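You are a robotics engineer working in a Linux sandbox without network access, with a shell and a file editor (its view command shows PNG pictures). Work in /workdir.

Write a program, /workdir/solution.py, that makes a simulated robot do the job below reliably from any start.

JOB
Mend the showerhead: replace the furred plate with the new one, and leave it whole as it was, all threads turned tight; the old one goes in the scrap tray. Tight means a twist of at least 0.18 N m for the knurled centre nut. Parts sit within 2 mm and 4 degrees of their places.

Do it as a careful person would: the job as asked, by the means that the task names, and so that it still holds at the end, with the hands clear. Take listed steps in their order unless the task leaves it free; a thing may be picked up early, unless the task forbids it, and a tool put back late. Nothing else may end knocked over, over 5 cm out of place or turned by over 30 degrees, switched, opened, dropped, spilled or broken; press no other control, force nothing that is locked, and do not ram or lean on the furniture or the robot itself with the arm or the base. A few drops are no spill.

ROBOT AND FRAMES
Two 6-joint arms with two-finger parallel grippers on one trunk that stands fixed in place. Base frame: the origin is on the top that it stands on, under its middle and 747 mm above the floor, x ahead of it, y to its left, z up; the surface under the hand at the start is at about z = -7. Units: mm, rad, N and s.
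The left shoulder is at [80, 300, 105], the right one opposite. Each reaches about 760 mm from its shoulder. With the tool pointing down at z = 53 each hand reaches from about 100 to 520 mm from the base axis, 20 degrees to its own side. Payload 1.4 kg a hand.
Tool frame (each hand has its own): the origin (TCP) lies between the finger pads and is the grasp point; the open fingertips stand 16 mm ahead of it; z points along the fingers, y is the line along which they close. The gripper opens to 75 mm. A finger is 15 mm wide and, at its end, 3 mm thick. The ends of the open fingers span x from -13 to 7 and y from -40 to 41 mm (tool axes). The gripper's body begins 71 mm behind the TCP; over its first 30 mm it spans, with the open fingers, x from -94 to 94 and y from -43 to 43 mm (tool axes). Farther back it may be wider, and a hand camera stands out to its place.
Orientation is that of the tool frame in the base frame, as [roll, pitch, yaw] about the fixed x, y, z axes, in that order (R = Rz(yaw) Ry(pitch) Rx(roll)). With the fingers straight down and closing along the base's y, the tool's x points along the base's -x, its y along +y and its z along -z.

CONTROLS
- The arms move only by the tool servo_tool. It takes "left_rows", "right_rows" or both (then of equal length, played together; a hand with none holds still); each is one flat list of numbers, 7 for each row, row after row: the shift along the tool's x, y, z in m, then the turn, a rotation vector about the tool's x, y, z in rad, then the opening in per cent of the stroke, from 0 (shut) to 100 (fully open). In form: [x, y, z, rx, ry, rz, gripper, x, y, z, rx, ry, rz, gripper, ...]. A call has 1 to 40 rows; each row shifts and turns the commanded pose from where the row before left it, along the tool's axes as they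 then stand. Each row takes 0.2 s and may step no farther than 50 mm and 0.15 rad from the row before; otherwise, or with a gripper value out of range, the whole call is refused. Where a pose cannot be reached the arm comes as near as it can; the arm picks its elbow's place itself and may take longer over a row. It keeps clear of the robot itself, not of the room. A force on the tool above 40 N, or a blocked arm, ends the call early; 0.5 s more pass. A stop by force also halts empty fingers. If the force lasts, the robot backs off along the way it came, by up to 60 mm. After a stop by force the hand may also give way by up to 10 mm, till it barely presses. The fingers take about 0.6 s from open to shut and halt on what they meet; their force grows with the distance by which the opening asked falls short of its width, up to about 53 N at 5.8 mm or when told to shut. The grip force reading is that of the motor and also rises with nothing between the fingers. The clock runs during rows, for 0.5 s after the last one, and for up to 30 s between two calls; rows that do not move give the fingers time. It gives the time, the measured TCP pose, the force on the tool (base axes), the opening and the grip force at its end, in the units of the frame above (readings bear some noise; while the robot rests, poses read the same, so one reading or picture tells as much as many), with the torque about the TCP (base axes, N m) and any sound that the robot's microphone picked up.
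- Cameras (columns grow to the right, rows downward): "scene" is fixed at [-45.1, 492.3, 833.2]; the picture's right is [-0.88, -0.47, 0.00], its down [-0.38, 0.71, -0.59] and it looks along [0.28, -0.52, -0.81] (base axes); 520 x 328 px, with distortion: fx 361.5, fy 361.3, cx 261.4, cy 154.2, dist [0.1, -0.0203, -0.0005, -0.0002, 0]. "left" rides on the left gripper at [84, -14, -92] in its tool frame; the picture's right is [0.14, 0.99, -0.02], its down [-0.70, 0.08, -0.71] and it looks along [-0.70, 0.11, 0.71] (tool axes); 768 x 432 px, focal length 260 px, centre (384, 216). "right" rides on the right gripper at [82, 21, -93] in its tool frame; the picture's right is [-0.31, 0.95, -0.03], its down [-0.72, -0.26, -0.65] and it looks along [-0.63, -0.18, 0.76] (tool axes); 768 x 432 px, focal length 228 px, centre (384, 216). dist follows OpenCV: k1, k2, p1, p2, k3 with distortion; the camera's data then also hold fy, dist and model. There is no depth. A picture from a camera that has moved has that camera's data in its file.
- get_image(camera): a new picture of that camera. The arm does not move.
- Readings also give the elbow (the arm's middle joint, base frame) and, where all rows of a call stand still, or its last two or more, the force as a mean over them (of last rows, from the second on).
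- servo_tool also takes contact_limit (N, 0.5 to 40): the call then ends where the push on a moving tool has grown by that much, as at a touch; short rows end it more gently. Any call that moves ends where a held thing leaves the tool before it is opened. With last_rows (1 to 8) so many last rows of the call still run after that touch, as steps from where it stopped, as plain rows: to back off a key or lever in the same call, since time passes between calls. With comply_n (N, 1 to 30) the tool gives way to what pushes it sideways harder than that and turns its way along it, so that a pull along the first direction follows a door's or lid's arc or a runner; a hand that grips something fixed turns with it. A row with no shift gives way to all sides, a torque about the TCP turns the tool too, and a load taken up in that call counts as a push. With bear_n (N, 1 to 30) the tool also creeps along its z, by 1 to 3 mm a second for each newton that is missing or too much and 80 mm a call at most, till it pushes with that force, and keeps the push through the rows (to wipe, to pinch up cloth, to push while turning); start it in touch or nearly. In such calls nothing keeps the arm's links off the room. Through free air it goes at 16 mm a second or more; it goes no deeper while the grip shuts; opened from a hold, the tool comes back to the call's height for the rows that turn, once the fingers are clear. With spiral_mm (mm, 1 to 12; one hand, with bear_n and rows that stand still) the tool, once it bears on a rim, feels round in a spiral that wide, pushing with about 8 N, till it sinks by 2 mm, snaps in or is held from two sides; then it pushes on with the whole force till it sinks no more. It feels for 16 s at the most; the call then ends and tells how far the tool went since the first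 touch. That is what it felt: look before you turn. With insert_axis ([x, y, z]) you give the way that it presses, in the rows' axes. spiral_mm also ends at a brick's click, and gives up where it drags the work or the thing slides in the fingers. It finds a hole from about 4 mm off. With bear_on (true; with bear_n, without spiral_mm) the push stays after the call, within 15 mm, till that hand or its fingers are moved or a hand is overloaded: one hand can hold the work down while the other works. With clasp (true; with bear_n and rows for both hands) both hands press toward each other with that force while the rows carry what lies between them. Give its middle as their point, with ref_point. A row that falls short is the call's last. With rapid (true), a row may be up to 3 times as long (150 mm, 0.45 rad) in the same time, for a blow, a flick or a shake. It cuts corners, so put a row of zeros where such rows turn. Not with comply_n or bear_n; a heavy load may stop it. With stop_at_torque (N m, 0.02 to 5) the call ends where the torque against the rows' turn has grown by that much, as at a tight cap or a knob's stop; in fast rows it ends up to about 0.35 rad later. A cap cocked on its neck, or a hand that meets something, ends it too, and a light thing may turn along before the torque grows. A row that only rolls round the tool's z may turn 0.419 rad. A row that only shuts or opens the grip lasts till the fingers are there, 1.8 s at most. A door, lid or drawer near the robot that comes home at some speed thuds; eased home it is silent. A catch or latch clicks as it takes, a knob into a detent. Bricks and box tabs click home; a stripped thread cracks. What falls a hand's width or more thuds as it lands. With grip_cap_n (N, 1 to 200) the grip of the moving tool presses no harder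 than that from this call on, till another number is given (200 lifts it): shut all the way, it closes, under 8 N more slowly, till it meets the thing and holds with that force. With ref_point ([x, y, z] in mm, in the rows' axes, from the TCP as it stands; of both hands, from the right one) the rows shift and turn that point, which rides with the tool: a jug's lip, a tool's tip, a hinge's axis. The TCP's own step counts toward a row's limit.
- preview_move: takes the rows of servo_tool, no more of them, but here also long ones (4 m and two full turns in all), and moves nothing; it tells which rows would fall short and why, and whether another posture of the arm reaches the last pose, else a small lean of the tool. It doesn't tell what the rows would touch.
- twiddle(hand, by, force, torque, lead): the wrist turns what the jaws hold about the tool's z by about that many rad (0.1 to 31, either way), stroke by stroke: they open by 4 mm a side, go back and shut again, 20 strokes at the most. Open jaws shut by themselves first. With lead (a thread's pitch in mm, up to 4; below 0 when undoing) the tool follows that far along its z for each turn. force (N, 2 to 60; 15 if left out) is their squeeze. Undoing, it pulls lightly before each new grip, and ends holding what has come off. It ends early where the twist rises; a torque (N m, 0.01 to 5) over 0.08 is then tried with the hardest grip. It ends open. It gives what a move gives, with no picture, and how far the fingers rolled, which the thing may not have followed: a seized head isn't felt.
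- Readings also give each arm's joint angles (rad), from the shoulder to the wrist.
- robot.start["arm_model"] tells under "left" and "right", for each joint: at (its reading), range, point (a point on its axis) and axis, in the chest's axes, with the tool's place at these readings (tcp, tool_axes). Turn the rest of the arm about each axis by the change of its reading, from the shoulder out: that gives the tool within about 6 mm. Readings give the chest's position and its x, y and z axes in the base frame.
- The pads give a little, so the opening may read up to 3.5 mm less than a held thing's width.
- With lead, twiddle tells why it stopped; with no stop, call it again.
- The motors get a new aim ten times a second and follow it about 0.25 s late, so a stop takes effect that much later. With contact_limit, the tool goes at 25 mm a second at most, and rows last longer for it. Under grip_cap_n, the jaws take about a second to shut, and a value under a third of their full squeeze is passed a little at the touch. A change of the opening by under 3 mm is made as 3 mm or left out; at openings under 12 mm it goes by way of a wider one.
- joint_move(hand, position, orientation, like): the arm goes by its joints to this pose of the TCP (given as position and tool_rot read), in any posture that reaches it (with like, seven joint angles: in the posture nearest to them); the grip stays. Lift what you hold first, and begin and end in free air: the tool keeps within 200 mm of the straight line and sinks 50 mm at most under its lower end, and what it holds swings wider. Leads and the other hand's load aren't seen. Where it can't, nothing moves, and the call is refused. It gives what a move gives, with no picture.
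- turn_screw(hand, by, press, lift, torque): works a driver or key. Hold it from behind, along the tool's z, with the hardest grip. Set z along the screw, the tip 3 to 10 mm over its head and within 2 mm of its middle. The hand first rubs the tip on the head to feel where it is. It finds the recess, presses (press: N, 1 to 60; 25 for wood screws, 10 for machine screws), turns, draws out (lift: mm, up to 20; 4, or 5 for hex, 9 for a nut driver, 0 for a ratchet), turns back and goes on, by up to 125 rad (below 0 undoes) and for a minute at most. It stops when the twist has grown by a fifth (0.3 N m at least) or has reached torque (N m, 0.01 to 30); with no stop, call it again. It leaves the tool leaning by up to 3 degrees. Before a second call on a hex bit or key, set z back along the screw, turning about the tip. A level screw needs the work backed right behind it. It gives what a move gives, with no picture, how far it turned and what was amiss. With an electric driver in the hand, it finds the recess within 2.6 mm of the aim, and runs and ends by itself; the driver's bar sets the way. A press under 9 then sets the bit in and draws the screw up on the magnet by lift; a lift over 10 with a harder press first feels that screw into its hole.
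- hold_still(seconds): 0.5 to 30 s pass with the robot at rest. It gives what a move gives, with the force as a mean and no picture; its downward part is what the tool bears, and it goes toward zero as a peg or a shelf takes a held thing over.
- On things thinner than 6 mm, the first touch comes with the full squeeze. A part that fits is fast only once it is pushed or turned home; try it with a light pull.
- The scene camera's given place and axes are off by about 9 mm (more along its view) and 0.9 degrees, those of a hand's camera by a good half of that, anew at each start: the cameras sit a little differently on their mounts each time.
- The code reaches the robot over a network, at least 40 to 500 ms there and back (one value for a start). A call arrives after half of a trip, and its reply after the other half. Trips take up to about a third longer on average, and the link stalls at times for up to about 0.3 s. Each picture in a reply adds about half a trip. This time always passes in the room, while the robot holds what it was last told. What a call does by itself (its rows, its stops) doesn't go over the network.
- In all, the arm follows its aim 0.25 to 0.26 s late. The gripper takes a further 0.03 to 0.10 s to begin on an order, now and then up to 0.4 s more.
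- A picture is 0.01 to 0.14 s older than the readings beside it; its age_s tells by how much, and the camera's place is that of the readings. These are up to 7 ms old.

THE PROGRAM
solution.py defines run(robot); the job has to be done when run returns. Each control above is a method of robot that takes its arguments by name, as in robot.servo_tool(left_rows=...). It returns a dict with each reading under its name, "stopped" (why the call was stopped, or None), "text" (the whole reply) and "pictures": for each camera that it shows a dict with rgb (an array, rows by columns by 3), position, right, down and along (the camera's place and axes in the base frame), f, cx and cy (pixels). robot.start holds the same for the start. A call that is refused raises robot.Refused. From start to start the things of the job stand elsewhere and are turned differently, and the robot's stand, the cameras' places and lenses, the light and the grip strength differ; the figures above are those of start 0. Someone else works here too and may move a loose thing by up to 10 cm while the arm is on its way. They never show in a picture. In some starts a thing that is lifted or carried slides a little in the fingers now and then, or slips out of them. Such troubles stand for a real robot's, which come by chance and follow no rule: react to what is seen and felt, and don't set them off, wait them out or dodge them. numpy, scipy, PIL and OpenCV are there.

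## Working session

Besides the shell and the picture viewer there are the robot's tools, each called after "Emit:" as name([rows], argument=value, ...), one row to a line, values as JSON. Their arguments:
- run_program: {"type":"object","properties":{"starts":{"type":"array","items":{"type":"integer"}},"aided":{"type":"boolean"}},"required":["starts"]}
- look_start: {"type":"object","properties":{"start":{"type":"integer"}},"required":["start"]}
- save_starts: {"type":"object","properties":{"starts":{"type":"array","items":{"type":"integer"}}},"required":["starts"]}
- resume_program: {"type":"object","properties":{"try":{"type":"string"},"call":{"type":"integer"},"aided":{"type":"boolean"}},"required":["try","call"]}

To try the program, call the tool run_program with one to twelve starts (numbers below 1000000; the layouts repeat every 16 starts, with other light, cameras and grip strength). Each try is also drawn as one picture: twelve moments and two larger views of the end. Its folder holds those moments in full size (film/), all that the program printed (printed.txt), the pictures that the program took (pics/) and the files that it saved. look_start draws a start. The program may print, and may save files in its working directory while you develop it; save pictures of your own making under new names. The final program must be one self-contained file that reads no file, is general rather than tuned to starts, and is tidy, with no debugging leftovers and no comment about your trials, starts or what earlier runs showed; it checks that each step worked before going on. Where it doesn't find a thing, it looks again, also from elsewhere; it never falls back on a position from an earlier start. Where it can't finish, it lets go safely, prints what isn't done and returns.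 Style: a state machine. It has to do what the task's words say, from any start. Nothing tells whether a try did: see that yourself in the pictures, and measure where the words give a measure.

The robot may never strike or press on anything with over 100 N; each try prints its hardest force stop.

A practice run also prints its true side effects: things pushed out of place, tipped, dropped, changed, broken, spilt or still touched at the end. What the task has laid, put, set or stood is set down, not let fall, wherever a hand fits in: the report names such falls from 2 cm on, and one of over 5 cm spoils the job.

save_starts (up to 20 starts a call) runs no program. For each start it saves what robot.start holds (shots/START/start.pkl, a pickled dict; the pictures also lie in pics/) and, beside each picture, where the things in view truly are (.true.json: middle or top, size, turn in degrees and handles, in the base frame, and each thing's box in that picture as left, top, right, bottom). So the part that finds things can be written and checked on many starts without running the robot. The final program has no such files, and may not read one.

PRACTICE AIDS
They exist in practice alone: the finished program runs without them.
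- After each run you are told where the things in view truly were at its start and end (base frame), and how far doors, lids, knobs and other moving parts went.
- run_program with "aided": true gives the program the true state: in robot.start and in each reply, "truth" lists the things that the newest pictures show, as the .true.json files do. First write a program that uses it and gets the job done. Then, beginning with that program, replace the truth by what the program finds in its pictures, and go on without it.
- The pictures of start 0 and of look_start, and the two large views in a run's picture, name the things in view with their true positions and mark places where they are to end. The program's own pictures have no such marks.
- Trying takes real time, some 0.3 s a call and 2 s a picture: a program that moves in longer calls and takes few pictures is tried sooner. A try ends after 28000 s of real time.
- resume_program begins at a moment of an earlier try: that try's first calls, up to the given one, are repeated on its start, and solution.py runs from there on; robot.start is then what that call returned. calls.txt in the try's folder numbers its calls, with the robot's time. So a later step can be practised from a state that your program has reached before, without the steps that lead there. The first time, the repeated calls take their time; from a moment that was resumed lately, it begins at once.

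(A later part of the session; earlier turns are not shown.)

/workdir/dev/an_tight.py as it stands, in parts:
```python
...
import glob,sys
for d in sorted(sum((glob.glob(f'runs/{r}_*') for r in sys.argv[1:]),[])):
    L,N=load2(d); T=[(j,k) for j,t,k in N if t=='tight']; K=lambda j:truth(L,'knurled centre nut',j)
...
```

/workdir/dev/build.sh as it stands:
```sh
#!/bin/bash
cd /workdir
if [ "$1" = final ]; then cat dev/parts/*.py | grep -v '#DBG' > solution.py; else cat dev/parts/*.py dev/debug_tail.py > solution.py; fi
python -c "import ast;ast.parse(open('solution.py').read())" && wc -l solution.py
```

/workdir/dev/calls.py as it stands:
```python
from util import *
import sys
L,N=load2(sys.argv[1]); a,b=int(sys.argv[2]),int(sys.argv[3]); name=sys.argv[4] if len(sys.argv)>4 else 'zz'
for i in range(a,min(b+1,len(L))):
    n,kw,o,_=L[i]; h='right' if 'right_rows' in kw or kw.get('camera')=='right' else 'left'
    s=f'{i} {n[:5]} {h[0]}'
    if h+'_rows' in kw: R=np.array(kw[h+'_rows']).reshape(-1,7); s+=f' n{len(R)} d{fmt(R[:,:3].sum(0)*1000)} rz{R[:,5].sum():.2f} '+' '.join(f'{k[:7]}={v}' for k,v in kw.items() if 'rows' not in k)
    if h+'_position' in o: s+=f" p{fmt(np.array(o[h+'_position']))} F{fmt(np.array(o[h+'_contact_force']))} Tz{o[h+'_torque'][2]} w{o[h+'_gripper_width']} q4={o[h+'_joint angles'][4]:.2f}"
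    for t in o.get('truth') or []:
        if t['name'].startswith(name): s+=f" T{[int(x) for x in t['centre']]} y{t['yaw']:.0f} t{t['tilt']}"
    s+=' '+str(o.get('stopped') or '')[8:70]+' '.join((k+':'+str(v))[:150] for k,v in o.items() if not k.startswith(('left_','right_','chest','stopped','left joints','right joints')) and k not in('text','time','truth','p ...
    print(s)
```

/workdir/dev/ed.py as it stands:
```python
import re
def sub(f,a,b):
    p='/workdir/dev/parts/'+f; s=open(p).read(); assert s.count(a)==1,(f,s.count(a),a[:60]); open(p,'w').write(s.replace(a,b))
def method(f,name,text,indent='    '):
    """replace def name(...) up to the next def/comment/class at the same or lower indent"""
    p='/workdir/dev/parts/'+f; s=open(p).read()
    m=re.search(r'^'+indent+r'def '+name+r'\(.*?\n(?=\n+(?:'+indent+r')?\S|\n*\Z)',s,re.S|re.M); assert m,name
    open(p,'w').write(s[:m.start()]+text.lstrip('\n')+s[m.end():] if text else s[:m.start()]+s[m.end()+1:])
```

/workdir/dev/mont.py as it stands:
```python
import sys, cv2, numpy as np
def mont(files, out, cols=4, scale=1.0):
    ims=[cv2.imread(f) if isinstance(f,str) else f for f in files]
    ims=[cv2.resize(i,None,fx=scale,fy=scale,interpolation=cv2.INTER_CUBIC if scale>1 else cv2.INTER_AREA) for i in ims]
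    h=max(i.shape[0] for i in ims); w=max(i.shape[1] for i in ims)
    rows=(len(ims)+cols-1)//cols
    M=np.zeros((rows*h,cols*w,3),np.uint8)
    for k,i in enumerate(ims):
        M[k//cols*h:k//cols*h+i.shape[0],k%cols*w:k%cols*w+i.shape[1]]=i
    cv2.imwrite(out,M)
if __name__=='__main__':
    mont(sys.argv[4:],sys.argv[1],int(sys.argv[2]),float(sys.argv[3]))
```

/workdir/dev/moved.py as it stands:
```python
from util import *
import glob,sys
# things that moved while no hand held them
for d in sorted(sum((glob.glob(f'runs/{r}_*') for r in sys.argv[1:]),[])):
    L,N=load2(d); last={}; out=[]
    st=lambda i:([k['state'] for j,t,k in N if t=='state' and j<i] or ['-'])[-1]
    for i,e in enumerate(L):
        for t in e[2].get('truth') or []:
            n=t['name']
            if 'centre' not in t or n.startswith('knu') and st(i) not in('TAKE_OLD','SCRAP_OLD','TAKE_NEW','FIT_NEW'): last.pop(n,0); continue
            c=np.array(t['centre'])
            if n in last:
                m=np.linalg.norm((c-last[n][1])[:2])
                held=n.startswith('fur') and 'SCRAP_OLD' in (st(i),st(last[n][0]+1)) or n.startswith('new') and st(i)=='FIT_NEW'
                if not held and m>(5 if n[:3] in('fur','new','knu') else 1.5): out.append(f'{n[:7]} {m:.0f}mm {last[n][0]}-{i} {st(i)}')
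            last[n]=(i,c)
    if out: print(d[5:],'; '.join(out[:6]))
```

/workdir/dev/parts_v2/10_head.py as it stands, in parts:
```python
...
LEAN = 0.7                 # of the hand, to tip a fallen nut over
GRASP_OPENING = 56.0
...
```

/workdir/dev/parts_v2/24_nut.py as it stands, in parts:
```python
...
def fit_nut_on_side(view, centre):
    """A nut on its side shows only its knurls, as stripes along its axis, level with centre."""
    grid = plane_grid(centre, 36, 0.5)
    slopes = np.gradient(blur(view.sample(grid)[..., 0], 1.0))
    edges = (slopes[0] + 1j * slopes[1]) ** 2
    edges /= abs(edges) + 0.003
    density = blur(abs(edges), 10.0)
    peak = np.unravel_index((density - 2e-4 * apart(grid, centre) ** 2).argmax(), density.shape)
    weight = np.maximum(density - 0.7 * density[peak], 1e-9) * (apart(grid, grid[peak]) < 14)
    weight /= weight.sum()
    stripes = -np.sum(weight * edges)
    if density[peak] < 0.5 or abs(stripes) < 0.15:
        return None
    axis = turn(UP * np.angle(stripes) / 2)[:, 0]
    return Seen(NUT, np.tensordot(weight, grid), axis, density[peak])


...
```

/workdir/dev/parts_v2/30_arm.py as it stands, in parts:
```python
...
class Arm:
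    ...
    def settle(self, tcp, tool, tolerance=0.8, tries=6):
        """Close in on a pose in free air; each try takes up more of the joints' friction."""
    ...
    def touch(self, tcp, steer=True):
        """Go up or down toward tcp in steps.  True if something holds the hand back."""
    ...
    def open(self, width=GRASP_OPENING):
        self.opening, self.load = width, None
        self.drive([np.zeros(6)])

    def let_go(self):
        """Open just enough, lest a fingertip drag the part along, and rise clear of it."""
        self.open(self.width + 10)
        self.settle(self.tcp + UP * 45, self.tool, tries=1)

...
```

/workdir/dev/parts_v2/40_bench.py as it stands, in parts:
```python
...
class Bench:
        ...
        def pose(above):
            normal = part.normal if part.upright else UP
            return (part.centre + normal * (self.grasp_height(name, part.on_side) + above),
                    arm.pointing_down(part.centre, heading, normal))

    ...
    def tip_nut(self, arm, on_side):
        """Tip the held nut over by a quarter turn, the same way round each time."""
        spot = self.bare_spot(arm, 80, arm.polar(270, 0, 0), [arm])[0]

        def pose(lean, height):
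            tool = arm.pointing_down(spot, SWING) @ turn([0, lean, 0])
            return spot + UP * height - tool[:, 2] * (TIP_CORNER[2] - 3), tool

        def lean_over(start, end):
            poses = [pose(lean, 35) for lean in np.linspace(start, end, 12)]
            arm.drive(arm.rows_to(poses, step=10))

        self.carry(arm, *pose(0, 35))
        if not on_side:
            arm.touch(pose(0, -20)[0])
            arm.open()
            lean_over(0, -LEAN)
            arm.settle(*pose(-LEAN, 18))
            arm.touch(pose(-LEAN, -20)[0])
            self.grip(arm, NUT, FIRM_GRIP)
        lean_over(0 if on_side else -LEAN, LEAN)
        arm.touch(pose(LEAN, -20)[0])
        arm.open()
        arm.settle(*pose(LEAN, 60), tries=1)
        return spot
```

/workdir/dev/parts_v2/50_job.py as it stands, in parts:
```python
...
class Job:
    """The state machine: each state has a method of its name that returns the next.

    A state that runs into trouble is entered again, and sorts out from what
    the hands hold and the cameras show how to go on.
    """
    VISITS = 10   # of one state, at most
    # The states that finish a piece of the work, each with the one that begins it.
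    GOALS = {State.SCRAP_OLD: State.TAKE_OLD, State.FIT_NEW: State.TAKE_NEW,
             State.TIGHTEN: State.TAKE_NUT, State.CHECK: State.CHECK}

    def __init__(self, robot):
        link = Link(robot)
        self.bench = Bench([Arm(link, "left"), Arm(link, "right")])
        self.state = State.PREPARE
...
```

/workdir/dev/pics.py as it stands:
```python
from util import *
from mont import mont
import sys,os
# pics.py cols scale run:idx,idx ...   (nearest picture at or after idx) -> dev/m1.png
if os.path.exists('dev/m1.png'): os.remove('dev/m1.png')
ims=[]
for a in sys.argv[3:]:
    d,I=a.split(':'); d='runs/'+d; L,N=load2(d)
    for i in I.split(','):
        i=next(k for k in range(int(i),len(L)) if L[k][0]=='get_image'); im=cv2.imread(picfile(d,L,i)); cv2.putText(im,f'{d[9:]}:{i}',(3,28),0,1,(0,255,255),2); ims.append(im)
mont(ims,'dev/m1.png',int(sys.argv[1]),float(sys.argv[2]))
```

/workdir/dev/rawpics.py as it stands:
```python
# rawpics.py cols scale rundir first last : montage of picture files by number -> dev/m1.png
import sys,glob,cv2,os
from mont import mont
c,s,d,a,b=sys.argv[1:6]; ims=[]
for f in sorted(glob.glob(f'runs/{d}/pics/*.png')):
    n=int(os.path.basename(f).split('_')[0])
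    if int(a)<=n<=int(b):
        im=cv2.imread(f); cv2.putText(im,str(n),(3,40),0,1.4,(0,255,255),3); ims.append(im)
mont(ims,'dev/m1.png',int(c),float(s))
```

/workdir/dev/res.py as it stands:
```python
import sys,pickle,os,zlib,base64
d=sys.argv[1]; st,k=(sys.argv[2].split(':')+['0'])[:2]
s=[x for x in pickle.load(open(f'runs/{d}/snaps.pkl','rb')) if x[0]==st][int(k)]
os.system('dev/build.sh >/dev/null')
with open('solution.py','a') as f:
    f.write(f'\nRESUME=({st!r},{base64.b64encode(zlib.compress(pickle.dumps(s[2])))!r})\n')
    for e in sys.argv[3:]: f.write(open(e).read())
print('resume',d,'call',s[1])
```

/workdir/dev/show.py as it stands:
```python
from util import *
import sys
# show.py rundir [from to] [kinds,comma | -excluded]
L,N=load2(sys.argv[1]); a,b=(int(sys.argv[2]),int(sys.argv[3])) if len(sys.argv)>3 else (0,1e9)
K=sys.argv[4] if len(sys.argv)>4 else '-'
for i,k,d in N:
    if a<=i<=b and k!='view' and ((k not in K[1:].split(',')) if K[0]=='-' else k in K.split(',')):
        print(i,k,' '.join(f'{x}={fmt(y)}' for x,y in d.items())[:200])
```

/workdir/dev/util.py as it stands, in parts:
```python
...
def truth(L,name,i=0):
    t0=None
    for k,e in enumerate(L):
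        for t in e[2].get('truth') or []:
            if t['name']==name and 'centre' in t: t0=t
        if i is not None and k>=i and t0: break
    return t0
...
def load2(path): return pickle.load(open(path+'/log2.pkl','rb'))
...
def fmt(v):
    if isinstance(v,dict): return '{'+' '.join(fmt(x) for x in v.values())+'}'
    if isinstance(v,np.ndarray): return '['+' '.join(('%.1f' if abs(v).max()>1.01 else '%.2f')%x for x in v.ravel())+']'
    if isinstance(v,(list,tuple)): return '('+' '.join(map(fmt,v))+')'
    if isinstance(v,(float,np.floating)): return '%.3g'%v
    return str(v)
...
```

```bash
cd /workdir/dev && python - <<'E'
from ed import *
sub('24_nut.py','abs(stripes) < 0.15','abs(stripes) < 0.08')
sub('50_job.py','VISITS = 10 ','VISITS = 16 ')
E
cd /workdir && dev/build.sh && python dev/smoke.py
```

```text
1560 solution.py
undefined set()
replayed 61
```

Emit:
run_program(starts=[30012,30013,30014,30015,30028,30029,30030,30031,30002,30003,30005,30011], aided=true)

```text
start 30012: the program ran to its end; ended at 954 s after 535 calls; force stops 0; side effects: none; picture: runs/032_start30012/film.png
truly, at the start (base frame, mm): new plate middle [235.0, -196.0, 5.0], turned -87.0 degrees; knurled centre nut middle [347.0, 77.0, 84.0], turned -122.0 degrees; furred plate middle [347.0, 77.0, 64.0], turned -102.0 degrees; scrap tray top [391.0, 362.0, -2.0], turned -109.0 degrees; scrap tray middle [391.0, 362.0, 8.0], turned -109.0 degrees; leaflet middle [564.0, -152.0, 124.0], turned -83.0 degrees; polishing cloth middle [559.0, -547.0, 4.0], turned -108.0 degrees; cream cleaner middle [795.0, 434.0, 99.0], turned -86.0 degrees
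truly, at the end (base frame, mm): furred plate middle [388.0, 363.0, 9.0], turned -134.0 degrees; scrap tray top [391.0, 362.0, -2.0], turned -109.0 degrees; scrap tray middle [391.0, 362.0, 8.0], turned -109.0 degrees; polishing cloth middle [559.0, -547.0, 4.0], turned -108.0 degrees
Trouble while taking the new plate: the new plate does not lie as it was last seen.
The showerhead is mended.

start 30013: the program ran to its end; ended at 705 s after 469 calls; force stops 0; side effects: none; picture: runs/032_start30013/film.png
truly, at the start (base frame, mm): new plate middle [299.0, 190.0, 8.0], turned 25.0 degrees; knurled centre nut middle [360.0, 25.0, 82.0], turned 74.0 degrees; furred plate middle [360.0, 25.0, 62.0], turned -94.0 degrees; scrap tray top [358.0, -305.0, 2.0], turned -88.0 degrees; scrap tray middle [358.0, -305.0, 11.0], turned -88.0 degrees; leaflet middle [660.0, 4.0, 131.0], turned -82.0 degrees; polishing cloth middle [663.0, -554.0, 8.0], turned -100.0 degrees
truly, at the end (base frame, mm): new plate middle [360.0, 26.0, 62.0], turned 90.0 degrees; knurled centre nut middle [360.0, 25.0, 80.0], turned -82.0 degrees; furred plate middle [349.0, -307.0, 12.0], turned 94.0 degrees; scrap tray top [358.0, -305.0, 2.0], turned -88.0 degrees; scrap tray middle [358.0, -305.0, 11.0], turned -88.0 degrees
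The showerhead is mended.

start 30014: the program ran to its end; ended at 969 s after 471 calls; force stops 0; side effects: none; picture: runs/032_start30014/film.png
truly, at the start (base frame, mm): new plate middle [284.0, 190.0, 4.0], turned 28.0 degrees; knurled centre nut middle [323.0, 28.0, 78.0], turned -92.0 degrees; furred plate middle [323.0, 28.0, 59.0], turned -104.0 degrees; scrap tray top [268.0, -300.0, -2.0], turned -68.0 degrees; scrap tray middle [268.0, -300.0, 6.0], turned -68.0 degrees; polishing cloth middle [518.0, -597.0, 4.0], turned -110.0 degrees; leaflet middle [599.0, -11.0, 132.0], turned -104.0 degrees; cream cleaner middle [729.0, 437.0, 98.0], turned -131.0 degrees
truly, at the end (base frame, mm): new plate middle [323.0, 29.0, 59.0], turned 89.0 degrees; knurled centre nut middle [323.0, 28.0, 77.0], turned -82.0 degrees; furred plate middle [265.0, -302.0, 8.0], turned 74.0 degrees; scrap tray top [268.0, -300.0, -2.0], turned -68.0 degrees; scrap tray middle [268.0, -300.0, 6.0], turned -68.0 degrees; polishing cloth middle [518.0, -597.0, 4.0], turned -110.0 degrees
truly, parts that move: cream cleaner flip lid turns from 0 (shut) to 150 (open) degrees: -0 at the start, -0 to -0 on the way, -0 at the end
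Trouble while taking the nut: the nut is not where it was.
The showerhead is mended.

start 30015: the program ran to its end; ended at 915 s after 622 calls; force stops 0; side effects: none; picture: runs/032_start30015/film.png
truly, at the start (base frame, mm): new plate middle [199.0, 216.0, 8.0], turned 71.0 degrees; knurled centre nut middle [351.0, 128.0, 78.0], turned -89.0 degrees; furred plate middle [351.0, 128.0, 61.0], turned -89.0 degrees; scrap tray top [375.0, -232.0, 3.0], turned -116.0 degrees; scrap tray middle [375.0, -232.0, 12.0], turned -116.0 degrees; leaflet middle [604.0, 102.0, 128.0], turned -79.0 degrees; polishing cloth middle [704.0, -419.0, 9.0], turned -95.0 degrees
truly, at the end (base frame, mm): new plate middle [351.0, 128.0, 61.0], turned 116.0 degrees; knurled centre nut middle [351.0, 128.0, 78.0], turned -99.0 degrees; furred plate middle [370.0, -235.0, 12.0], turned 103.0 degrees; scrap tray top [375.0, -232.0, 3.0], turned -116.0 degrees; scrap tray middle [375.0, -232.0, 12.0], turned -116.0 degrees
truly, parts that move: cream cleaner flip lid turns from 0 (shut) to 150 (open) degrees: -0 at the start, -0 to -0 on the way, -0 at the end
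Trouble while laying the furred plate in the tray: the furred plate slipped out of the fingers.
Trouble while starting the nut on its thread: the nut slipped out of the fingers.
Trouble while taking the nut: the fingers did not close on the nut.
Trouble while taking the nut: the nut is not where it was.
The showerhead is mended.

start 30028: the program ran to its end; ended at 1038 s after 532 calls; force stops 0; side effects: none; picture: runs/032_start30028/film.png
truly, at the start (base frame, mm): new plate middle [235.0, -196.0, 5.0], turned -87.0 degrees; knurled centre nut middle [347.0, 77.0, 84.0], turned -122.0 degrees; furred plate middle [347.0, 77.0, 64.0], turned -102.0 degrees; scrap tray top [391.0, 362.0, -2.0], turned -109.0 degrees; scrap tray middle [391.0, 362.0, 8.0], turned -109.0 degrees; leaflet middle [564.0, -152.0, 124.0], turned -83.0 degrees; polishing cloth middle [559.0, -547.0, 4.0], turned -108.0 degrees; cream cleaner middle [795.0, 434.0, 99.0], turned -86.0 degrees
truly, at the end (base frame, mm): furred plate middle [391.0, 364.0, 9.0], turned -134.0 degrees; scrap tray top [391.0, 362.0, -2.0], turned -109.0 degrees; scrap tray middle [391.0, 362.0, 8.0], turned -109.0 degrees; polishing cloth middle [559.0, -547.0, 4.0], turned -108.0 degrees
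The showerhead is mended.

start 30029: the program ran to its end; ended at 768 s after 482 calls; force stops 0; side effects: none; picture: runs/032_start30029/film.png
truly, at the start (base frame, mm): new plate middle [299.0, 190.0, 8.0], turned 25.0 degrees; knurled centre nut middle [360.0, 25.0, 82.0], turned 74.0 degrees; furred plate middle [360.0, 25.0, 62.0], turned -94.0 degrees; scrap tray top [358.0, -305.0, 2.0], turned -88.0 degrees; scrap tray middle [358.0, -305.0, 11.0], turned -88.0 degrees; leaflet middle [660.0, 4.0, 131.0], turned -82.0 degrees; polishing cloth middle [663.0, -554.0, 8.0], turned -100.0 degrees
truly, at the end (base frame, mm): new plate middle [360.0, 26.0, 62.0], turned 88.0 degrees; knurled centre nut middle [360.0, 25.0, 80.0], turned -91.0 degrees; furred plate middle [350.0, -309.0, 12.0], turned 83.0 degrees; scrap tray top [358.0, -305.0, 2.0], turned -88.0 degrees; scrap tray middle [358.0, -305.0, 11.0], turned -88.0 degrees
Trouble while taking the furred plate: the furred plate is not where it was.
The showerhead is mended.

start 30030: the program ran to its end; ended at 850 s after 518 calls; force stops 0; side effects: none; picture: runs/032_start30030/film.png
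truly, at the start (base frame, mm): new plate middle [284.0, 190.0, 4.0], turned 28.0 degrees; knurled centre nut middle [323.0, 28.0, 78.0], turned -92.0 degrees; furred plate middle [323.0, 28.0, 59.0], turned -104.0 degrees; scrap tray top [268.0, -300.0, -2.0], turned -68.0 degrees; scrap tray middle [268.0, -300.0, 6.0], turned -68.0 degrees; polishing cloth middle [518.0, -597.0, 4.0], turned -110.0 degrees; leaflet middle [599.0, -11.0, 132.0], turned -104.0 degrees; cream cleaner middle [729.0, 437.0, 98.0], turned -131.0 degrees; cream cleaner flip lid middle [729.0, 437.0, 208.0], turned to -0.0 degrees (shut 0.0, open 150.0)
truly, at the end (base frame, mm): new plate middle [324.0, 28.0, 59.0], turned 104.0 degrees; knurled centre nut middle [323.0, 28.0, 77.0], turned -98.0 degrees; furred plate middle [267.0, -302.0, 8.0], turned 77.0 degrees; scrap tray top [268.0, -300.0, -2.0], turned -68.0 degrees; scrap tray middle [268.0, -300.0, 6.0], turned -68.0 degrees; polishing cloth middle [518.0, -597.0, 4.0], turned -110.0 degrees
truly, parts that move: cream cleaner flip lid turns from 0 (shut) to 150 (open) degrees: -0 at the start, -0 to -0 on the way, -0 at the end
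Trouble while seating the new plate: the new plate slipped out of the fingers.
The showerhead is mended.

start 30031: the program ran to its end; ended at 789 s after 429 calls; force stops 0; side effects: none; picture: runs/032_start30031/film.png
truly, at the start (base frame, mm): new plate middle [199.0, 216.0, 8.0], turned 71.0 degrees; knurled centre nut middle [351.0, 128.0, 78.0], turned -89.0 degrees; furred plate middle [351.0, 128.0, 61.0], turned -89.0 degrees; scrap tray top [375.0, -232.0, 3.0], turned -116.0 degrees; scrap tray middle [375.0, -232.0, 12.0], turned -116.0 degrees; leaflet middle [604.0, 102.0, 128.0], turned -79.0 degrees; polishing cloth middle [704.0, -419.0, 9.0], turned -95.0 degrees
truly, at the end (base frame, mm): new plate middle [350.0, 128.0, 61.0], turned 116.0 degrees; knurled centre nut middle [351.0, 128.0, 78.0], turned -2.0 degrees; furred plate middle [373.0, -233.0, 12.0], turned 99.0 degrees; scrap tray top [375.0, -232.0, 3.0], turned -116.0 degrees; scrap tray middle [375.0, -232.0, 12.0], turned -116.0 degrees
truly, parts that move: cream cleaner flip lid turns from 0 (shut) to 150 (open) degrees: -0 at the start, -0 to -0 on the way, -0 at the end
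The showerhead is mended.

start 30002: the program ran to its end; ended at 832 s after 537 calls; force stops 0; side effects: none; picture: runs/032_start30002/film.png
truly, at the start (base frame, mm): new plate middle [307.0, 363.0, 2.0], turned -75.0 degrees; knurled centre nut middle [260.0, 147.0, 72.0], turned 144.0 degrees; furred plate middle [260.0, 147.0, 55.0], turned -89.0 degrees; scrap tray top [259.0, -210.0, -3.0], turned -70.0 degrees; scrap tray middle [259.0, -210.0, 5.0], turned -70.0 degrees; polishing cloth middle [606.0, -404.0, 3.0], turned -95.0 degrees; leaflet middle [497.0, -10.0, 118.0], turned -103.0 degrees; cream cleaner middle [633.0, 585.0, 88.0], turned -86.0 degrees
truly, at the end (base frame, mm): new plate middle [261.0, 147.0, 55.0], turned -50.0 degrees; knurled centre nut middle [260.0, 147.0, 72.0], turned 80.0 degrees; furred plate middle [258.0, -211.0, 6.0], turned 97.0 degrees; scrap tray middle [259.0, -210.0, 5.0], turned -70.0 degrees; polishing cloth middle [606.0, -404.0, 3.0], turned -95.0 degrees
Trouble while taking the nut: the nut is not where it was.
Trouble while starting the nut on its thread: the nut slipped out of the fingers.
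The showerhead is mended.

start 30003: the program ran to its end; ended at 932 s after 613 calls; force stops 0; side effects: none; picture: runs/032_start30003/film.png
truly, at the start (base frame, mm): new plate middle [294.0, 317.0, 3.0], turned -78.0 degrees; knurled centre nut middle [272.0, 139.0, 78.0], turned 16.0 degrees; furred plate middle [272.0, 139.0, 59.0], turned -96.0 degrees; scrap tray top [287.0, -231.0, -3.0], turned -89.0 degrees; leaflet middle [512.0, 188.0, 126.0], turned -91.0 degrees; scrap tray middle [287.0, -231.0, 6.0], turned -89.0 degrees; polishing cloth middle [554.0, -451.0, 3.0], turned -102.0 degrees; cream cleaner middle [627.0, 580.0, 102.0], turned -34.0 degrees
truly, at the end (base frame, mm): new plate middle [272.0, 138.0, 59.0], turned -35.0 degrees; knurled centre nut middle [272.0, 139.0, 76.0], turned -24.0 degrees; furred plate middle [285.0, -235.0, 7.0], turned 82.0 degrees; scrap tray top [287.0, -231.0, -3.0], turned -89.0 degrees; scrap tray middle [287.0, -231.0, 6.0], turned -89.0 degrees; polishing cloth middle [554.0, -451.0, 3.0], turned -102.0 degrees; leaflet middle [512.0, 188.0, 126.0], turned -91.0 degrees
truly, parts that move: cream cleaner flip lid turns from 0 (shut) to 150 (open) degrees: -0 at the start, -0 to -0 on the way, -0 at the end
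Trouble while starting the nut on its thread: the nut slipped out of the fingers.
The showerhead is mended.

start 30005: the program ran to its end; ended at 791 s after 491 calls; force stops 0; side effects: none; picture: runs/032_start30005/film.png
truly, at the start (base frame, mm): new plate middle [277.0, 281.0, 9.0], turned 68.0 degrees; knurled centre nut middle [351.0, 75.0, 81.0], turned -153.0 degrees; furred plate middle [351.0, 75.0, 62.0], turned -82.0 degrees; scrap tray top [345.0, -284.0, 4.0], turned -105.0 degrees; scrap tray middle [345.0, -284.0, 13.0], turned -105.0 degrees; leaflet middle [558.0, 146.0, 124.0], turned -85.0 degrees; polishing cloth middle [761.0, -432.0, 10.0], turned -88.0 degrees; cream cleaner middle [662.0, 641.0, 98.0], turned -86.0 degrees
truly, at the end (base frame, mm): new plate middle [352.0, 75.0, 62.0], turned 113.0 degrees; knurled centre nut middle [351.0, 75.0, 79.0], turned 5.0 degrees; furred plate middle [340.0, -285.0, 13.0], turned 107.0 degrees; scrap tray top [345.0, -284.0, 4.0], turned -105.0 degrees; scrap tray middle [345.0, -284.0, 13.0], turned -105.0 degrees; leaflet middle [558.0, 146.0, 124.0], turned -85.0 degrees
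The showerhead is mended.

start 30011: the program ran to its end; ended at 953 s after 525 calls; force stops 0; side effects: none; picture: runs/032_start30011/film.png
truly, at the start (base frame, mm): new plate middle [250.0, 211.0, 2.0], turned -3.0 degrees; knurled centre nut middle [371.0, 72.0, 73.0], turned 90.0 degrees; furred plate middle [371.0, 72.0, 55.0], turned -100.0 degrees; scrap tray middle [264.0, -253.0, 6.0], turned -126.0 degrees; leaflet middle [580.0, -28.0, 130.0], turned -104.0 degrees; polishing cloth middle [614.0, -533.0, 3.0], turned -106.0 degrees
truly, at the end (base frame, mm): new plate middle [371.0, 72.0, 55.0], turned 67.0 degrees; knurled centre nut middle [371.0, 72.0, 72.0], turned 117.0 degrees; furred plate middle [262.0, -256.0, 6.0], turned 88.0 degrees; scrap tray top [264.0, -253.0, -3.0], turned -126.0 degrees; scrap tray middle [264.0, -253.0, 6.0], turned -126.0 degrees; polishing cloth middle [614.0, -533.0, 3.0], turned -106.0 degrees
Trouble while starting the nut on its thread: the nut slipped out of the fingers.
The showerhead is mended.
```

```bash
cd /workdir; python dev/an_tight.py 032 | cut -c1-200; cat > dev/an_end.py <<'E'
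from util import *
import glob,sys
for d in sorted(sum((glob.glob(f'runs/{r}_*') for r in sys.argv[1:]),[])):
    L,N=load2(d); o=truth(L,'furred plate',0); n=truth(L,'new plate',None); k0=truth(L,'knurled centre nut',0); k=truth(L,'knurled centre nut',None)
    print(d[14:],'plate',fmt(np.subtract(n['centre'],o['centre'])),n['tilt'],'nut',fmt(np.subtract(k['centre'],k0['centre'])),k['tilt'],[(j,x['text'][4:34]) for j,t,x in N if t=='trouble'])
E
python dev/an_end.py 032
```

```text
start30002 in 1 on 1 stops [85.0] tq 0.24/85 0.26/84 0.38/83 0.33/82 0.37/82 0.50/81 0.44/80 n 11 room [76, 76]
start30003 in 1 on 2 stops [-20.0] tq 0.18/-24 0.15/-24 0.14/-24 0.21/-24 0.33/-24 0.52/-24 0.41/-24 n 19 room [70, 72]
start30005 in 2 on 1 stops [8.0] tq 0.21/8 0.32/8 0.31/7 0.33/6 0.33/5 0.42/5 0.40/5 n 7 room [70, 71]
start30011 in 1 on 1 stops [119.0] tq 0.01/119 0.25/119 0.37/119 0.42/118 0.41/117 n 5 room [78, 81]
start30012 in 1 on 1 stops [-50.0] tq 0.21/-50 0.31/-50 0.40/-51 0.44/-52 n 4 room [67, 67]
start30013 in 1 on 1 stops [-79.0] tq 0.11/-80 0.25/-80 0.25/-80 0.34/-80 0.30/-80 0.50/-81 0.47/-82 n 15 room [74, 74]
start30014 in 1 on 2 stops [-79.0] tq 0.26/-79 0.42/-79 0.35/-79 0.43/-80 0.38/-80 0.48/-81 0.45/-82 n 13 room [76, 76]
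start30015 in 1 on 2 stops [-97.0] tq 0.09/-97 0.24/-97 0.29/-97 0.35/-97 0.37/-97 0.50/-98 0.48/-99 n 13 room [69, 71]
start30028 in 1 on 2 stops [-59.0] tq 0.24/-59 0.28/-60 0.45/-60 0.43/-61 n 4 room [69, 70]
start30029 in 1 on 5 stops [-90.0] tq 0.15/-90 0.41/-90 0.44/-91 n 3 room [76, 75]
start30030 in 2 on 1 stops [-96.0] tq 0.11/-96 0.38/-96 0.43/-96 0.58/-98 n 4 room [75, 75]
start30031 in 1 on 1 stops [9.0] tq 0.23/4 0.26/3 0.32/2 0.27/0 0.37/0 0.44/-2 0.47/-2 n 11 room [73, 73]
30002 plate [1.00 0.00 0.00] 0 nut [0.00 0.00 0.00] 0 [(313, 'nut is not where it was'), (342, 'nut slipped out of the fingers')]
30003 plate [0.00 -1.00 0.00] 0 nut [0.0 0.0 -2.0] 0 [(324, 'nut slipped out of the fingers')]
30005 plate [1.00 0.00 0.00] 0 nut [0.0 0.0 -2.0] 0 []
30011 plate [0.00 0.00 0.00] 0 nut [0.00 0.00 -1.00] 0 [(330, 'nut slipped out of the fingers')]
30012 plate [0.00 1.00 0.00] 0 nut [0.00 0.00 -1.00] 0 [(282, 'new plate does not lie as it w')]
30013 plate [0.00 1.00 0.00] 0 nut [0.0 0.0 -2.0] 0 []
30014 plate [0.00 1.00 0.00] 0 nut [0.00 0.00 -1.00] 0 [(307, 'nut is not where it was')]
30015 plate [0.00 0.00 0.00] 0 nut [0.00 0.00 0.00] 0 [(235, 'furred plate slipped out of th'), (329, 'nut slipped out of the fingers'), (386, 'fingers did not close on the n'), (390, 'nut is not where it was')]
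30028 plate [0.00 1.00 0.00] 0 nut [0.00 0.00 -1.00] 0 []
30029 plate [0.00 1.00 0.00] 0 nut [0.0 0.0 -2.0] 0 [(219, 'furred plate is not where it w')]
30030 plate [1.00 0.00 0.00] 0 nut [0.00 0.00 -1.00] 0 [(299, 'new plate slipped out of the f')]
30031 plate [-1.00 0.00 0.00] 0 nut [0.00 0.00 0.00] 0 []
```

```bash
cd /workdir && python dev/moved.py 032 | cut -c1-200 | head -20; python dev/show.py runs/032_start30029 205 232 | cut -c1-200 | head -20; echo; python dev/show.py runs/032_start30015 325 440 -view | cut -c1-170 | head -50
```

```text
032_start30012 new pla 61mm 280-281 TAKE_NEW; new pla 28mm 281-282 TAKE_NEW
032_start30029 furred  21mm 216-217 TAKE_OLD; furred  78mm 217-218 TAKE_OLD
212 lay name=furred plate touched=True err=[0.3 0.3 -1.3]
214 state state=TAKE_OLD
219 see name=furred plate seen=None near=[180.2 20.6 4.4]
219 trouble text=the furred plate is not where it was
219 state state=TAKE_OLD
224 search seen={furred plate [143.6 116.9 5.8] [0.01 0.01 1.00] 0.931}
229 see name=furred plate seen={furred plate [145.9 119.4 8.3] [0.05 -0.00 1.00] 0.958} near=[143.6 116.9 5.8]
230 see name=furred plate seen={furred plate [149.8 119.3 8.5] [0.00 0.00 1.00] 0.944} near=[145.9 119.4 8.3]

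327 grip name=nut width=30.4 force=22
327 state state=START_NUT
329 trouble text=the nut slipped out of the fingers
329 state state=START_NUT
329 state state=LAY_NUT
329 state state=TAKE_NUT
333 seat d=[-0.3 -1.4 -1.2] a=0.00305
336 seat d=[-0.1 -1.2 -0.7] a=0.00467
339 search seen={nut [297.9 326.1 13.6] [-0.00 -0.00 -1.00] 0.96}
343 see name=nut seen={nut [300.9 317.1 10.8] [-0.00 -0.00 -1.00] 0.988} near=[297.9 326.1 13.6]
349 see name=nut seen={nut [300.4 316.5 11.2] [-0.00 -0.00 -1.00] 0.965} near=[300.9 317.1 10.8]
356 see name=nut seen={nut [299.8 315.4 10.9] [-0.00 -0.00 -1.00] 0.894} near=[300.4 316.5 11.2]
364 grip name=nut width=31.1 force=22
365 spot spot=[330.0 325.0 0.5] room=150 heading=0
385 grip name=nut width=0.3 force=45
386 trouble text=the fingers did not close on the nut
386 state state=TAKE_NUT
390 see name=nut seen=None near=[299.8 315.4 10.9]
390 trouble text=the nut is not where it was
390 state state=TAKE_NUT
394 seat d=[-0.4 -1.2 -1.2] a=0.00246
397 seat d=[0.1 -1.3 -0.8] a=0.00605
400 search seen={nut [326.3 340.9 14.8] [-0.00 -0.00 -1.00] 0.874}
404 see name=nut seen={nut [330.2 332.7 12.9] [-0.00 -0.00 -1.00] 0.752} near=[326.3 340.9 14.8]
407 see name=nut seen={nut [330.6 332.0 11.3] [-0.00 -0.00 -1.00] 0.899} near=[330.2 332.7 12.9]
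412 see name=nut seen={nut [330.0 331.1 11.0] [-0.00 -0.00 -1.00] 0.867} near=[330.6 332.0 11.3]
419 grip name=nut width=30.4 force=22
420 spot spot=[330.0 325.0 0.5] room=150 heading=0
```

```bash
cd /workdir && python dev/calls.py runs/032_start30015 364 387 knu | cut -c1-190; python dev/calls.py runs/032_start30015 421 445 knu | cut -c1-190;  for s in 30014:290:325 30002:296:330; do IFS=: read a b c <<< $s; python dev/show.py runs/032_start$a $b $c -view | cut -c1-170 | head -12; done; python dev/pics.py 2 1 032_start30014:307 032_start30002:313
```

```text
364 servo l n2 d[0.00 0.00 0.00] rz0.00 grip_ca=22.0 p[290.8 310.7 15.6] F[0.2 -0.7 2.7] Tz0.03 w31.1 q4=0.87 T[299, 311, 6] y-60 t180 
365 previ l n5 d[-33.2 -15.8 4.6] rz-0.03  T[299, 311, 6] y-60 t180 every row is in reach:
366 servo l n18 d[-35.9 -16.9 -32.8] rz-1.43  p[328.4 323.4 46.6] F[-2.2 -0.8 0.1] Tz0.03 w31.1 q4=0.98 T[328, 328, 34] y22 t177 
367 servo l n1 d[-1.2 -0.7 4.0] rz0.00  p[330.8 324.1 44.6] F[-1.2 -1.4 1.2] Tz0.01 w31.1 q4=0.96 T[330, 329, 33] y22 t177 
368 servo l n1 d[-0.7 0.7 3.9] rz0.00  p[330.3 324.0 41.5] F[0.4 -0.1 2.8] Tz0.0 w31.1 q4=0.95 T[329, 329, 29] y22 t177 
369 servo l n1 d[-0.8 0.4 4.0] rz0.00  p[328.8 324.9 35.7] F[-0.8 -1.7 3.0] Tz0.02 w31.1 q4=0.95 T[328, 330, 24] y22 t176 
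370 servo l n1 d[-0.3 -0.6 4.0] rz0.01  p[329.3 325.6 30.8] F[1.3 0.3 0.2] Tz0.0 w31.1 q4=0.92 T[328, 330, 18] y22 t177 
371 servo l n1 d[0.1 -0.3 4.0] rz-0.00  p[331.0 325.4 28.2] F[-3.6 -0.8 0.4] Tz0.01 w31.1 q4=0.90 T[330, 331, 16] y22 t177 
372 servo l n1 d[0.1 0.7 4.0] rz-0.00  p[330.2 325.9 25.1] F[0.2 -1.2 2.5] Tz0.01 w31.1 q4=0.88 T[330, 331, 13] y22 t177 
373 servo l n1 d[0.4 0.2 4.0] rz0.00  p[329.4 324.6 20.5] F[-0.20 0.70 0.70] Tz-0.02 w31.1 q4=0.88 T[329, 331, 8] y22 t176 
374 servo l n1 d[-0.5 -0.2 4.0] rz0.00  p[330.5 325.5 18.9] F[0.9 0.5 2.8] Tz0.01 w31.1 q4=0.87 T[329, 331, 7] y22 t177 
375 servo l n1 d[0.1 0.4 4.0] rz0.00  p[330.4 324.7 18.0] F[0.7 0.4 6.0] Tz0.01 w31.1 q4=0.86 T[329, 331, 7] y22 t178 
376 servo l n1 d[-0.3 0.4 4.0] rz-0.00  p[330.2 324.9 17.6] F[0.9 1.6 9.3] Tz0.04 w31.1 q4=0.86 T[329, 331, 6] y22 t179 
377 servo l n1 d[0.4 -0.3 -7.4] rz0.00  p[330.1 324.8 18.1] F[1.8 1.5 4.3] Tz0.0 w31.1 q4=0.86 T[329, 331, 6] y22 t179 
378 servo l n1 d[0.00 0.00 0.00] rz0.00  p[321.0 325.0 19.2] F[-1.3 0.9 4.4] Tz0.05 w56.0 q4=0.90 
379 servo l n15 d[9.8 -9.4 -28.5] rz0.00  p[335.6 317.0 40.2] F[-1.8 2.2 0.3] Tz-0.02 w56.0 q4=0.94 
380 servo l n1 d[7.6 7.1 8.4] rz0.02  p[335.5 316.8 39.1] F[-2.6 4.1 7.3] Tz-0.21 w56.0 q4=0.94 
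381 servo l n1 d[-5.5 -0.7 -7.1] rz0.02  p[332.2 317.0 40.5] F[-2.2 4.0 2.6] Tz-0.05 w56.0 q4=1.00 
382 servo l n1 d[2.7 1.1 3.0] rz0.00  p[333.3 317.0 40.4] F[3.1 1.4 6.8] Tz-0.07 w56.0 q4=0.99 
383 servo l n1 d[2.6 1.1 3.0] rz0.00  p[333.2 316.9 39.9] F[-2.7 3.7 7.5] Tz-0.01 w56.0 q4=0.99 
384 servo l n1 d[-3.7 -0.2 -4.7] rz0.00  p[332.4 316.9 40.5] F[-1.3 3.1 4.8] Tz-0.04 w56.0 q4=0.99 
385 servo l n2 d[0.00 0.00 0.00] rz0.00 grip_ca=45.0 p[332.7 316.9 40.6] F[-0.3 2.2 3.6] Tz0.03 w0.3 q4=0.99 
386 servo l n1 d[0.00 0.00 0.00] rz0.00  p[332.9 317.2 41.0] F[1.1 -0.4 0.7] Tz-0.02 w55.6 q4=0.99 
387 previ l n5 d[-36.3 9.9 47.2] rz1.37  every row is in reach:
421 servo l n19 d[3.2 -7.0 -34.1] rz-1.38  p[321.8 316.5 41.8] F[2.2 0.0 0.7] Tz-0.06 w30.4 q4=0.98 T[320, 312, 30] y100 t176 
422 servo l n1 d[-1.4 -0.9 3.9] rz0.00  p[323.3 317.0 39.5] F[0.30 -0.60 0.50] Tz0.02 w30.4 q4=0.97 T[322, 312, 28] y100 t176 
423 servo l n1 d[-1.4 -0.8 3.9] rz0.00  p[323.5 318.5 34.4] F[-3.7 -0.8 0.6] Tz0.02 w30.4 q4=0.96 T[322, 314, 23] y100 t175 
424 servo l n1 d[-1.4 -0.9 3.9] rz0.01  p[326.0 319.4 32.1] F[0.80 0.10 1.00] Tz0.01 w30.4 q4=0.94 T[324, 315, 21] y100 t176 
425 servo l n1 d[-1.4 -0.8 3.9] rz0.00  p[326.6 320.1 27.7] F[0.10 -0.70 1.00] Tz0.05 w30.4 q4=0.92 T[325, 315, 16] y100 t176 
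426 servo l n1 d[-1.4 -0.9 3.9] rz-0.00  p[326.0 319.9 22.4] F[0.60 -0.10 0.00] Tz0.0 w30.4 q4=0.92 T[325, 315, 11] y100 t175 
427 servo l n1 d[-1.4 -0.9 3.9] rz0.00  p[328.5 321.1 18.4] F[-2.0 -0.2 2.3] Tz-0.01 w30.4 q4=0.88 T[327, 316, 7] y100 t176 
428 servo l n1 d[-1.4 -0.7 3.9] rz-0.00  p[328.8 321.7 18.3] F[-0.7 -0.9 3.4] Tz-0.03 w30.4 q4=0.88 T[327, 316, 7] y100 t176 
429 servo l n1 d[-1.4 -0.6 3.9] rz0.00  p[328.9 322.0 17.9] F[-2.5 -1.3 5.8] Tz0.06 w30.4 q4=0.88 T[327, 316, 7] y100 t175 
430 servo l n1 d[-1.4 -0.5 3.9] rz0.00  p[329.2 321.4 17.4] F[-4.2 -0.2 8.8] Tz0.02 w30.4 q4=0.89 T[327, 316, 7] y100 t175 
431 servo l n1 d[0.6 -0.1 -7.0] rz0.00  p[328.8 321.5 17.9] F[-3.3 -1.1 2.7] Tz0.0 w30.4 q4=0.89 T[327, 317, 7] y100 t175 
432 servo l n1 d[0.00 0.00 0.00] rz0.00  p[322.5 320.2 19.7] F[-0.5 1.9 1.6] Tz0.04 w55.3 q4=0.92 
433 servo l n15 d[5.8 -7.3 -28.4] rz-0.00  p[336.8 321.6 37.6] F[2.2 -0.1 0.2] Tz-0.06 w55.6 q4=0.95 
434 servo l n1 d[9.7 7.6 3.5] rz0.01  p[330.2 319.7 30.1] F[3.0 -0.3 0.0] Tz0.01 w55.6 q4=0.94 
435 servo l n1 d[3.5 0.7 -0.6] rz0.01  p[330.5 319.3 29.9] F[2.4 1.6 2.7] Tz0.12 w55.6 q4=0.94 
436 servo l n1 d[3.0 1.0 -0.6] rz0.01  p[330.0 319.2 28.7] F[2.3 2.1 1.1] Tz0.14 w55.6 q4=0.92 
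437 servo l n1 d[2.2 0.5 -1.4] rz0.01  p[329.7 318.9 28.6] F[1.5 2.9 2.0] Tz0.12 w55.6 q4=0.93 
438 servo l n1 d[1.9 0.2 -1.3] rz0.01  p[329.3 318.4 28.3] F[-2.4 5.0 0.3] Tz0.29 w55.6 q4=0.93 
439 servo l n1 d[1.3 -0.2 -1.2] rz0.00  p[329.1 318.1 28.2] F[-1.5 4.6 0.2] Tz0.24 w55.6 q4=0.93 
440 servo l n1 d[3.1 -0.0 2.6] rz0.00  p[329.7 318.0 28.0] F[0.2 6.5 2.9] Tz0.16 w55.6 q4=0.92 
441 servo l n1 d[3.1 0.4 2.6] rz0.00  p[329.4 317.5 25.5] F[-1.4 5.7 3.1] Tz0.11 w55.6 q4=0.92 
442 servo l n1 d[2.9 0.2 2.8] rz-0.00  p[326.5 315.8 18.9] F[2.6 5.0 2.1] Tz0.01 w55.6 q4=0.91 
443 servo l n1 d[2.0 -0.8 3.5] rz-0.02  p[325.1 314.6 13.7] F[0.4 4.2 1.6] Tz0.0 w55.6 q4=0.89 
444 servo l n1 d[1.6 -0.8 3.8] rz-0.02  p[325.1 314.3 12.9] F[0.7 1.3 5.8] Tz0.06 w55.3 q4=0.88 
445 servo l n1 d[1.7 -0.7 3.8] rz-0.01  p[325.2 314.5 12.5] F[-0.7 -1.5 8.0] Tz0.04 w55.3 q4=0.87 
299 in err=[-0.48 -0.77 -0.49]
303 seat d=[-1.3 -0.7 -0.7] a=0.00489
303 state state=TAKE_NUT
307 see name=nut seen=None near=[255.2 355.4 7.1]
307 trouble text=the nut is not where it was
307 state state=TAKE_NUT
311 seat d=[-1.0 -0.8 -1.3] a=0.00339
311 nutheight height=15.8 ratio=1.07 q=0.472
314 seat d=[-1.5 -0.3 -0.3] a=0.0124
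317 search seen={nut [287.3 309.9 13.9] [0.00 0.00 1.00] 0.794}
321 see name=nut seen={nut [293.2 308.7 10.8] [0.00 0.00 1.00] 0.829} near=[287.3 309.9 13.9]
323 see name=nut seen={nut [294.6 308.4 8.9] [0.00 0.00 1.00] 0.831} near=[293.2 308.7 10.8]
305 in err=[1.2 0.2 -0.8]
309 seat d=[1.1 -0.4 -0.7] a=0.00673
309 state state=TAKE_NUT
313 see name=nut seen=None near=[469.7 320.6 5.3]
313 trouble text=the nut is not where it was
313 state state=TAKE_NUT
317 seat d=[0.8 -1.6 -1.2] a=0.00772
320 seat d=[0.23 -0.93 -0.77] a=0.0141
320 nutheight height=15.9 ratio=1.05 q=0.476
323 search seen={nut [385.3 323.0 8.3] [0.00 0.00 1.00] 0.782}
327 see name=nut seen={nut [397.4 326.4 6.1] [0.00 0.00 1.00] 0.871} near=[385.3 323.0 8.3]
330 see name=nut seen={nut [397.6 327.9 4.7] [0.00 0.00 1.00] 0.982} near=[397.4 326.4 6.1]
```

View /workdir/dev/m1.png

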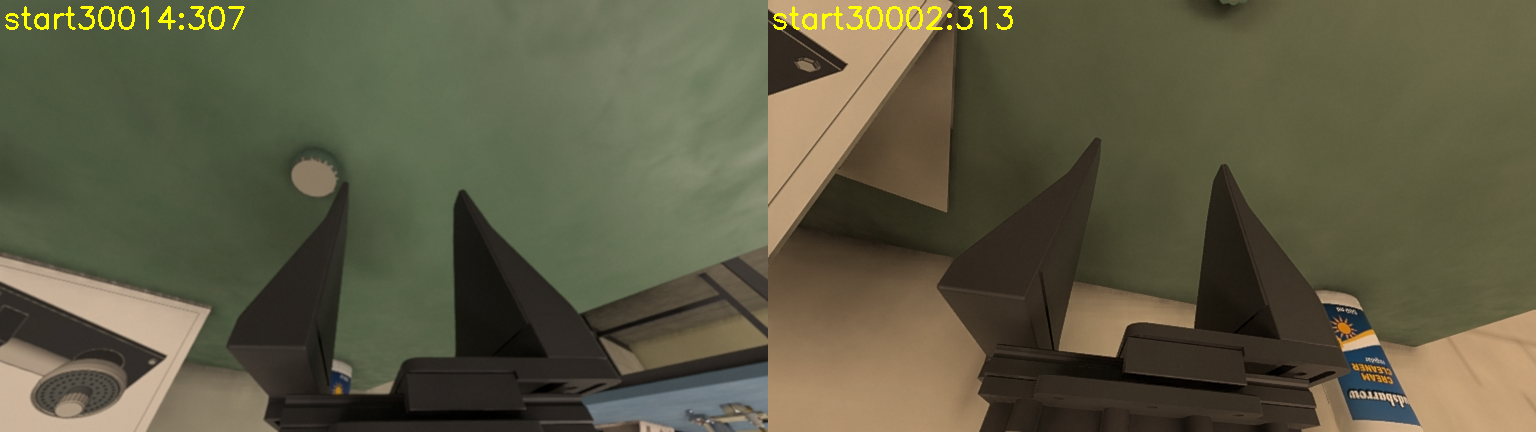

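```bash
cd /workdir/dev && python - <<'E'
from ed import *
sub('40_bench.py','''            arm.touch(pose(0, -20)[0])
            arm.open()
            lean_over(0, -LEAN)
            arm.settle(*pose(-LEAN, 18))
''','''            arm.touch(pose(0, -20)[0])
            arm.let_go()
            arm.open(GRASP_OPENING + 10)
            lean_over(0, -LEAN)
            for height in (35, 18):
                arm.settle(*pose(-LEAN, height), tolerance=1.5)
''')
E
cd /workdir && dev/build.sh && python dev/res.py runs/032_start30015 TAKE_NUT:1
```

```text
1562 solution.pyTraceback (most recent call last):
  File "/workdir/dev/res.py", line 3, in <module>
    s=[x for x in pickle.load(open(f'runs/{d}/snaps.pkl','rb')) if x[0]==st][int(k)]
                              ~~~~^^^^^^^^^^^^^^^^^^^^^^^^^^^^
FileNotFoundError: [Errno 2] No such file or directory: 'runs/runs/032_start30015/snaps.pkl'
```

```bash
cd /workdir && cat dev/res.py; python dev/res.py 032_start30015 TAKE_NUT:1; tail -12 solution.py | cut -c1-160
```

```text
import sys,pickle,os,zlib,base64
d=sys.argv[1]; st,k=(sys.argv[2].split(':')+['0'])[:2]
s=[x for x in pickle.load(open(f'runs/{d}/snaps.pkl','rb')) if x[0]==st][int(k)]
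os.system('dev/build.sh >/dev/null')
with open('solution.py','a') as f:
    f.write(f'\nRESUME=({st!r},{base64.b64encode(zlib.compress(pickle.dumps(s[2])))!r})\n')
    for e in sys.argv[3:]: f.write(open(e).read())
print('resume',d,'call',s[1])
resume 032_start30015 call 329
def experiment(job):
    job.run()
def run(robot):
    try:
        job = Job(Spy(robot)); JOBS.append(job)
        if RESUME: _restore(job, RESUME[1]); job.state = State[RESUME[0]]
        experiment(job)
    except Exception: print('\n'.join(l[:150] for l in traceback.format_exc().splitlines() if '^^' not in l)[-400:])
    finally:
        pickle.dump((LOG, NOTES), open('log2.pkl', 'wb')); pickle.dump(SNAPS, open('snaps.pkl', 'wb'))

RESUME=('TAKE_NUT',b'eJycuAdYk023LvykQCghdCQSigRpoi9NTIBAAgoBkV4Vkd6kJKGDYqgixtCCAsaI0kEQFATEEqSLFAEVERFNAAEp0hTrwffd+9vnv/69v3P+fyVX5plnZtbca617ZtaECs0vGQEBf+Q
```

Emit:
resume_program(try="032_start30015", call=329, aided=true)

```text
start 30015: the program ran to its end; ended at 1210 s after 635 calls; force stops 0; side effects: none; picture: runs/033_start30015/film.png
truly, at the start (base frame, mm): new plate middle [199.0, 216.0, 8.0], turned 71.0 degrees; knurled centre nut middle [351.0, 128.0, 78.0], turned -89.0 degrees; furred plate middle [351.0, 128.0, 61.0], turned -89.0 degrees; scrap tray top [375.0, -232.0, 3.0], turned -116.0 degrees; scrap tray middle [375.0, -232.0, 12.0], turned -116.0 degrees; leaflet middle [604.0, 102.0, 128.0], turned -79.0 degrees; polishing cloth middle [704.0, -419.0, 9.0], turned -95.0 degrees
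truly, at the end (base frame, mm): 
truly, parts that move: cream cleaner flip lid turns from 0 (shut) to 150 (open) degrees: -0 at the start, -0 to -0 on the way, -0 at the end
Trouble while taking the nut: the fingers did not close on the nut.
Trouble while taking the nut: the nut is not where it was.
Trouble while taking the nut: the fingers did not close on the nut.
Trouble while taking the nut: the fingers did not close on the nut.
Trouble while taking the nut: the fingers did not close on the nut.
Trouble while taking the nut: the fingers did not close on the nut.
Trouble while taking the nut: the nut slipped out of the fingers.
Trouble while taking the nut: the fingers did not close on the nut.
Trouble while taking the nut: the fingers did not close on the nut.
Trouble while taking the nut: the fingers did not close on the nut.
Trouble while taking the nut: the fingers did not close on the nut.
Trouble while taking the nut: the fingers did not close on the nut.
Trouble while taking the nut: the fingers did not close on the nut.
Trouble while taking the nut: the fingers did not close on the nut.
Trouble while taking the nut: the fingers did not close on the nut.
Trouble while taking the nut: the fingers did not close on the nut.
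Stopped while taking the nut.  Not done: tightening the nut; checking the finished work.
```

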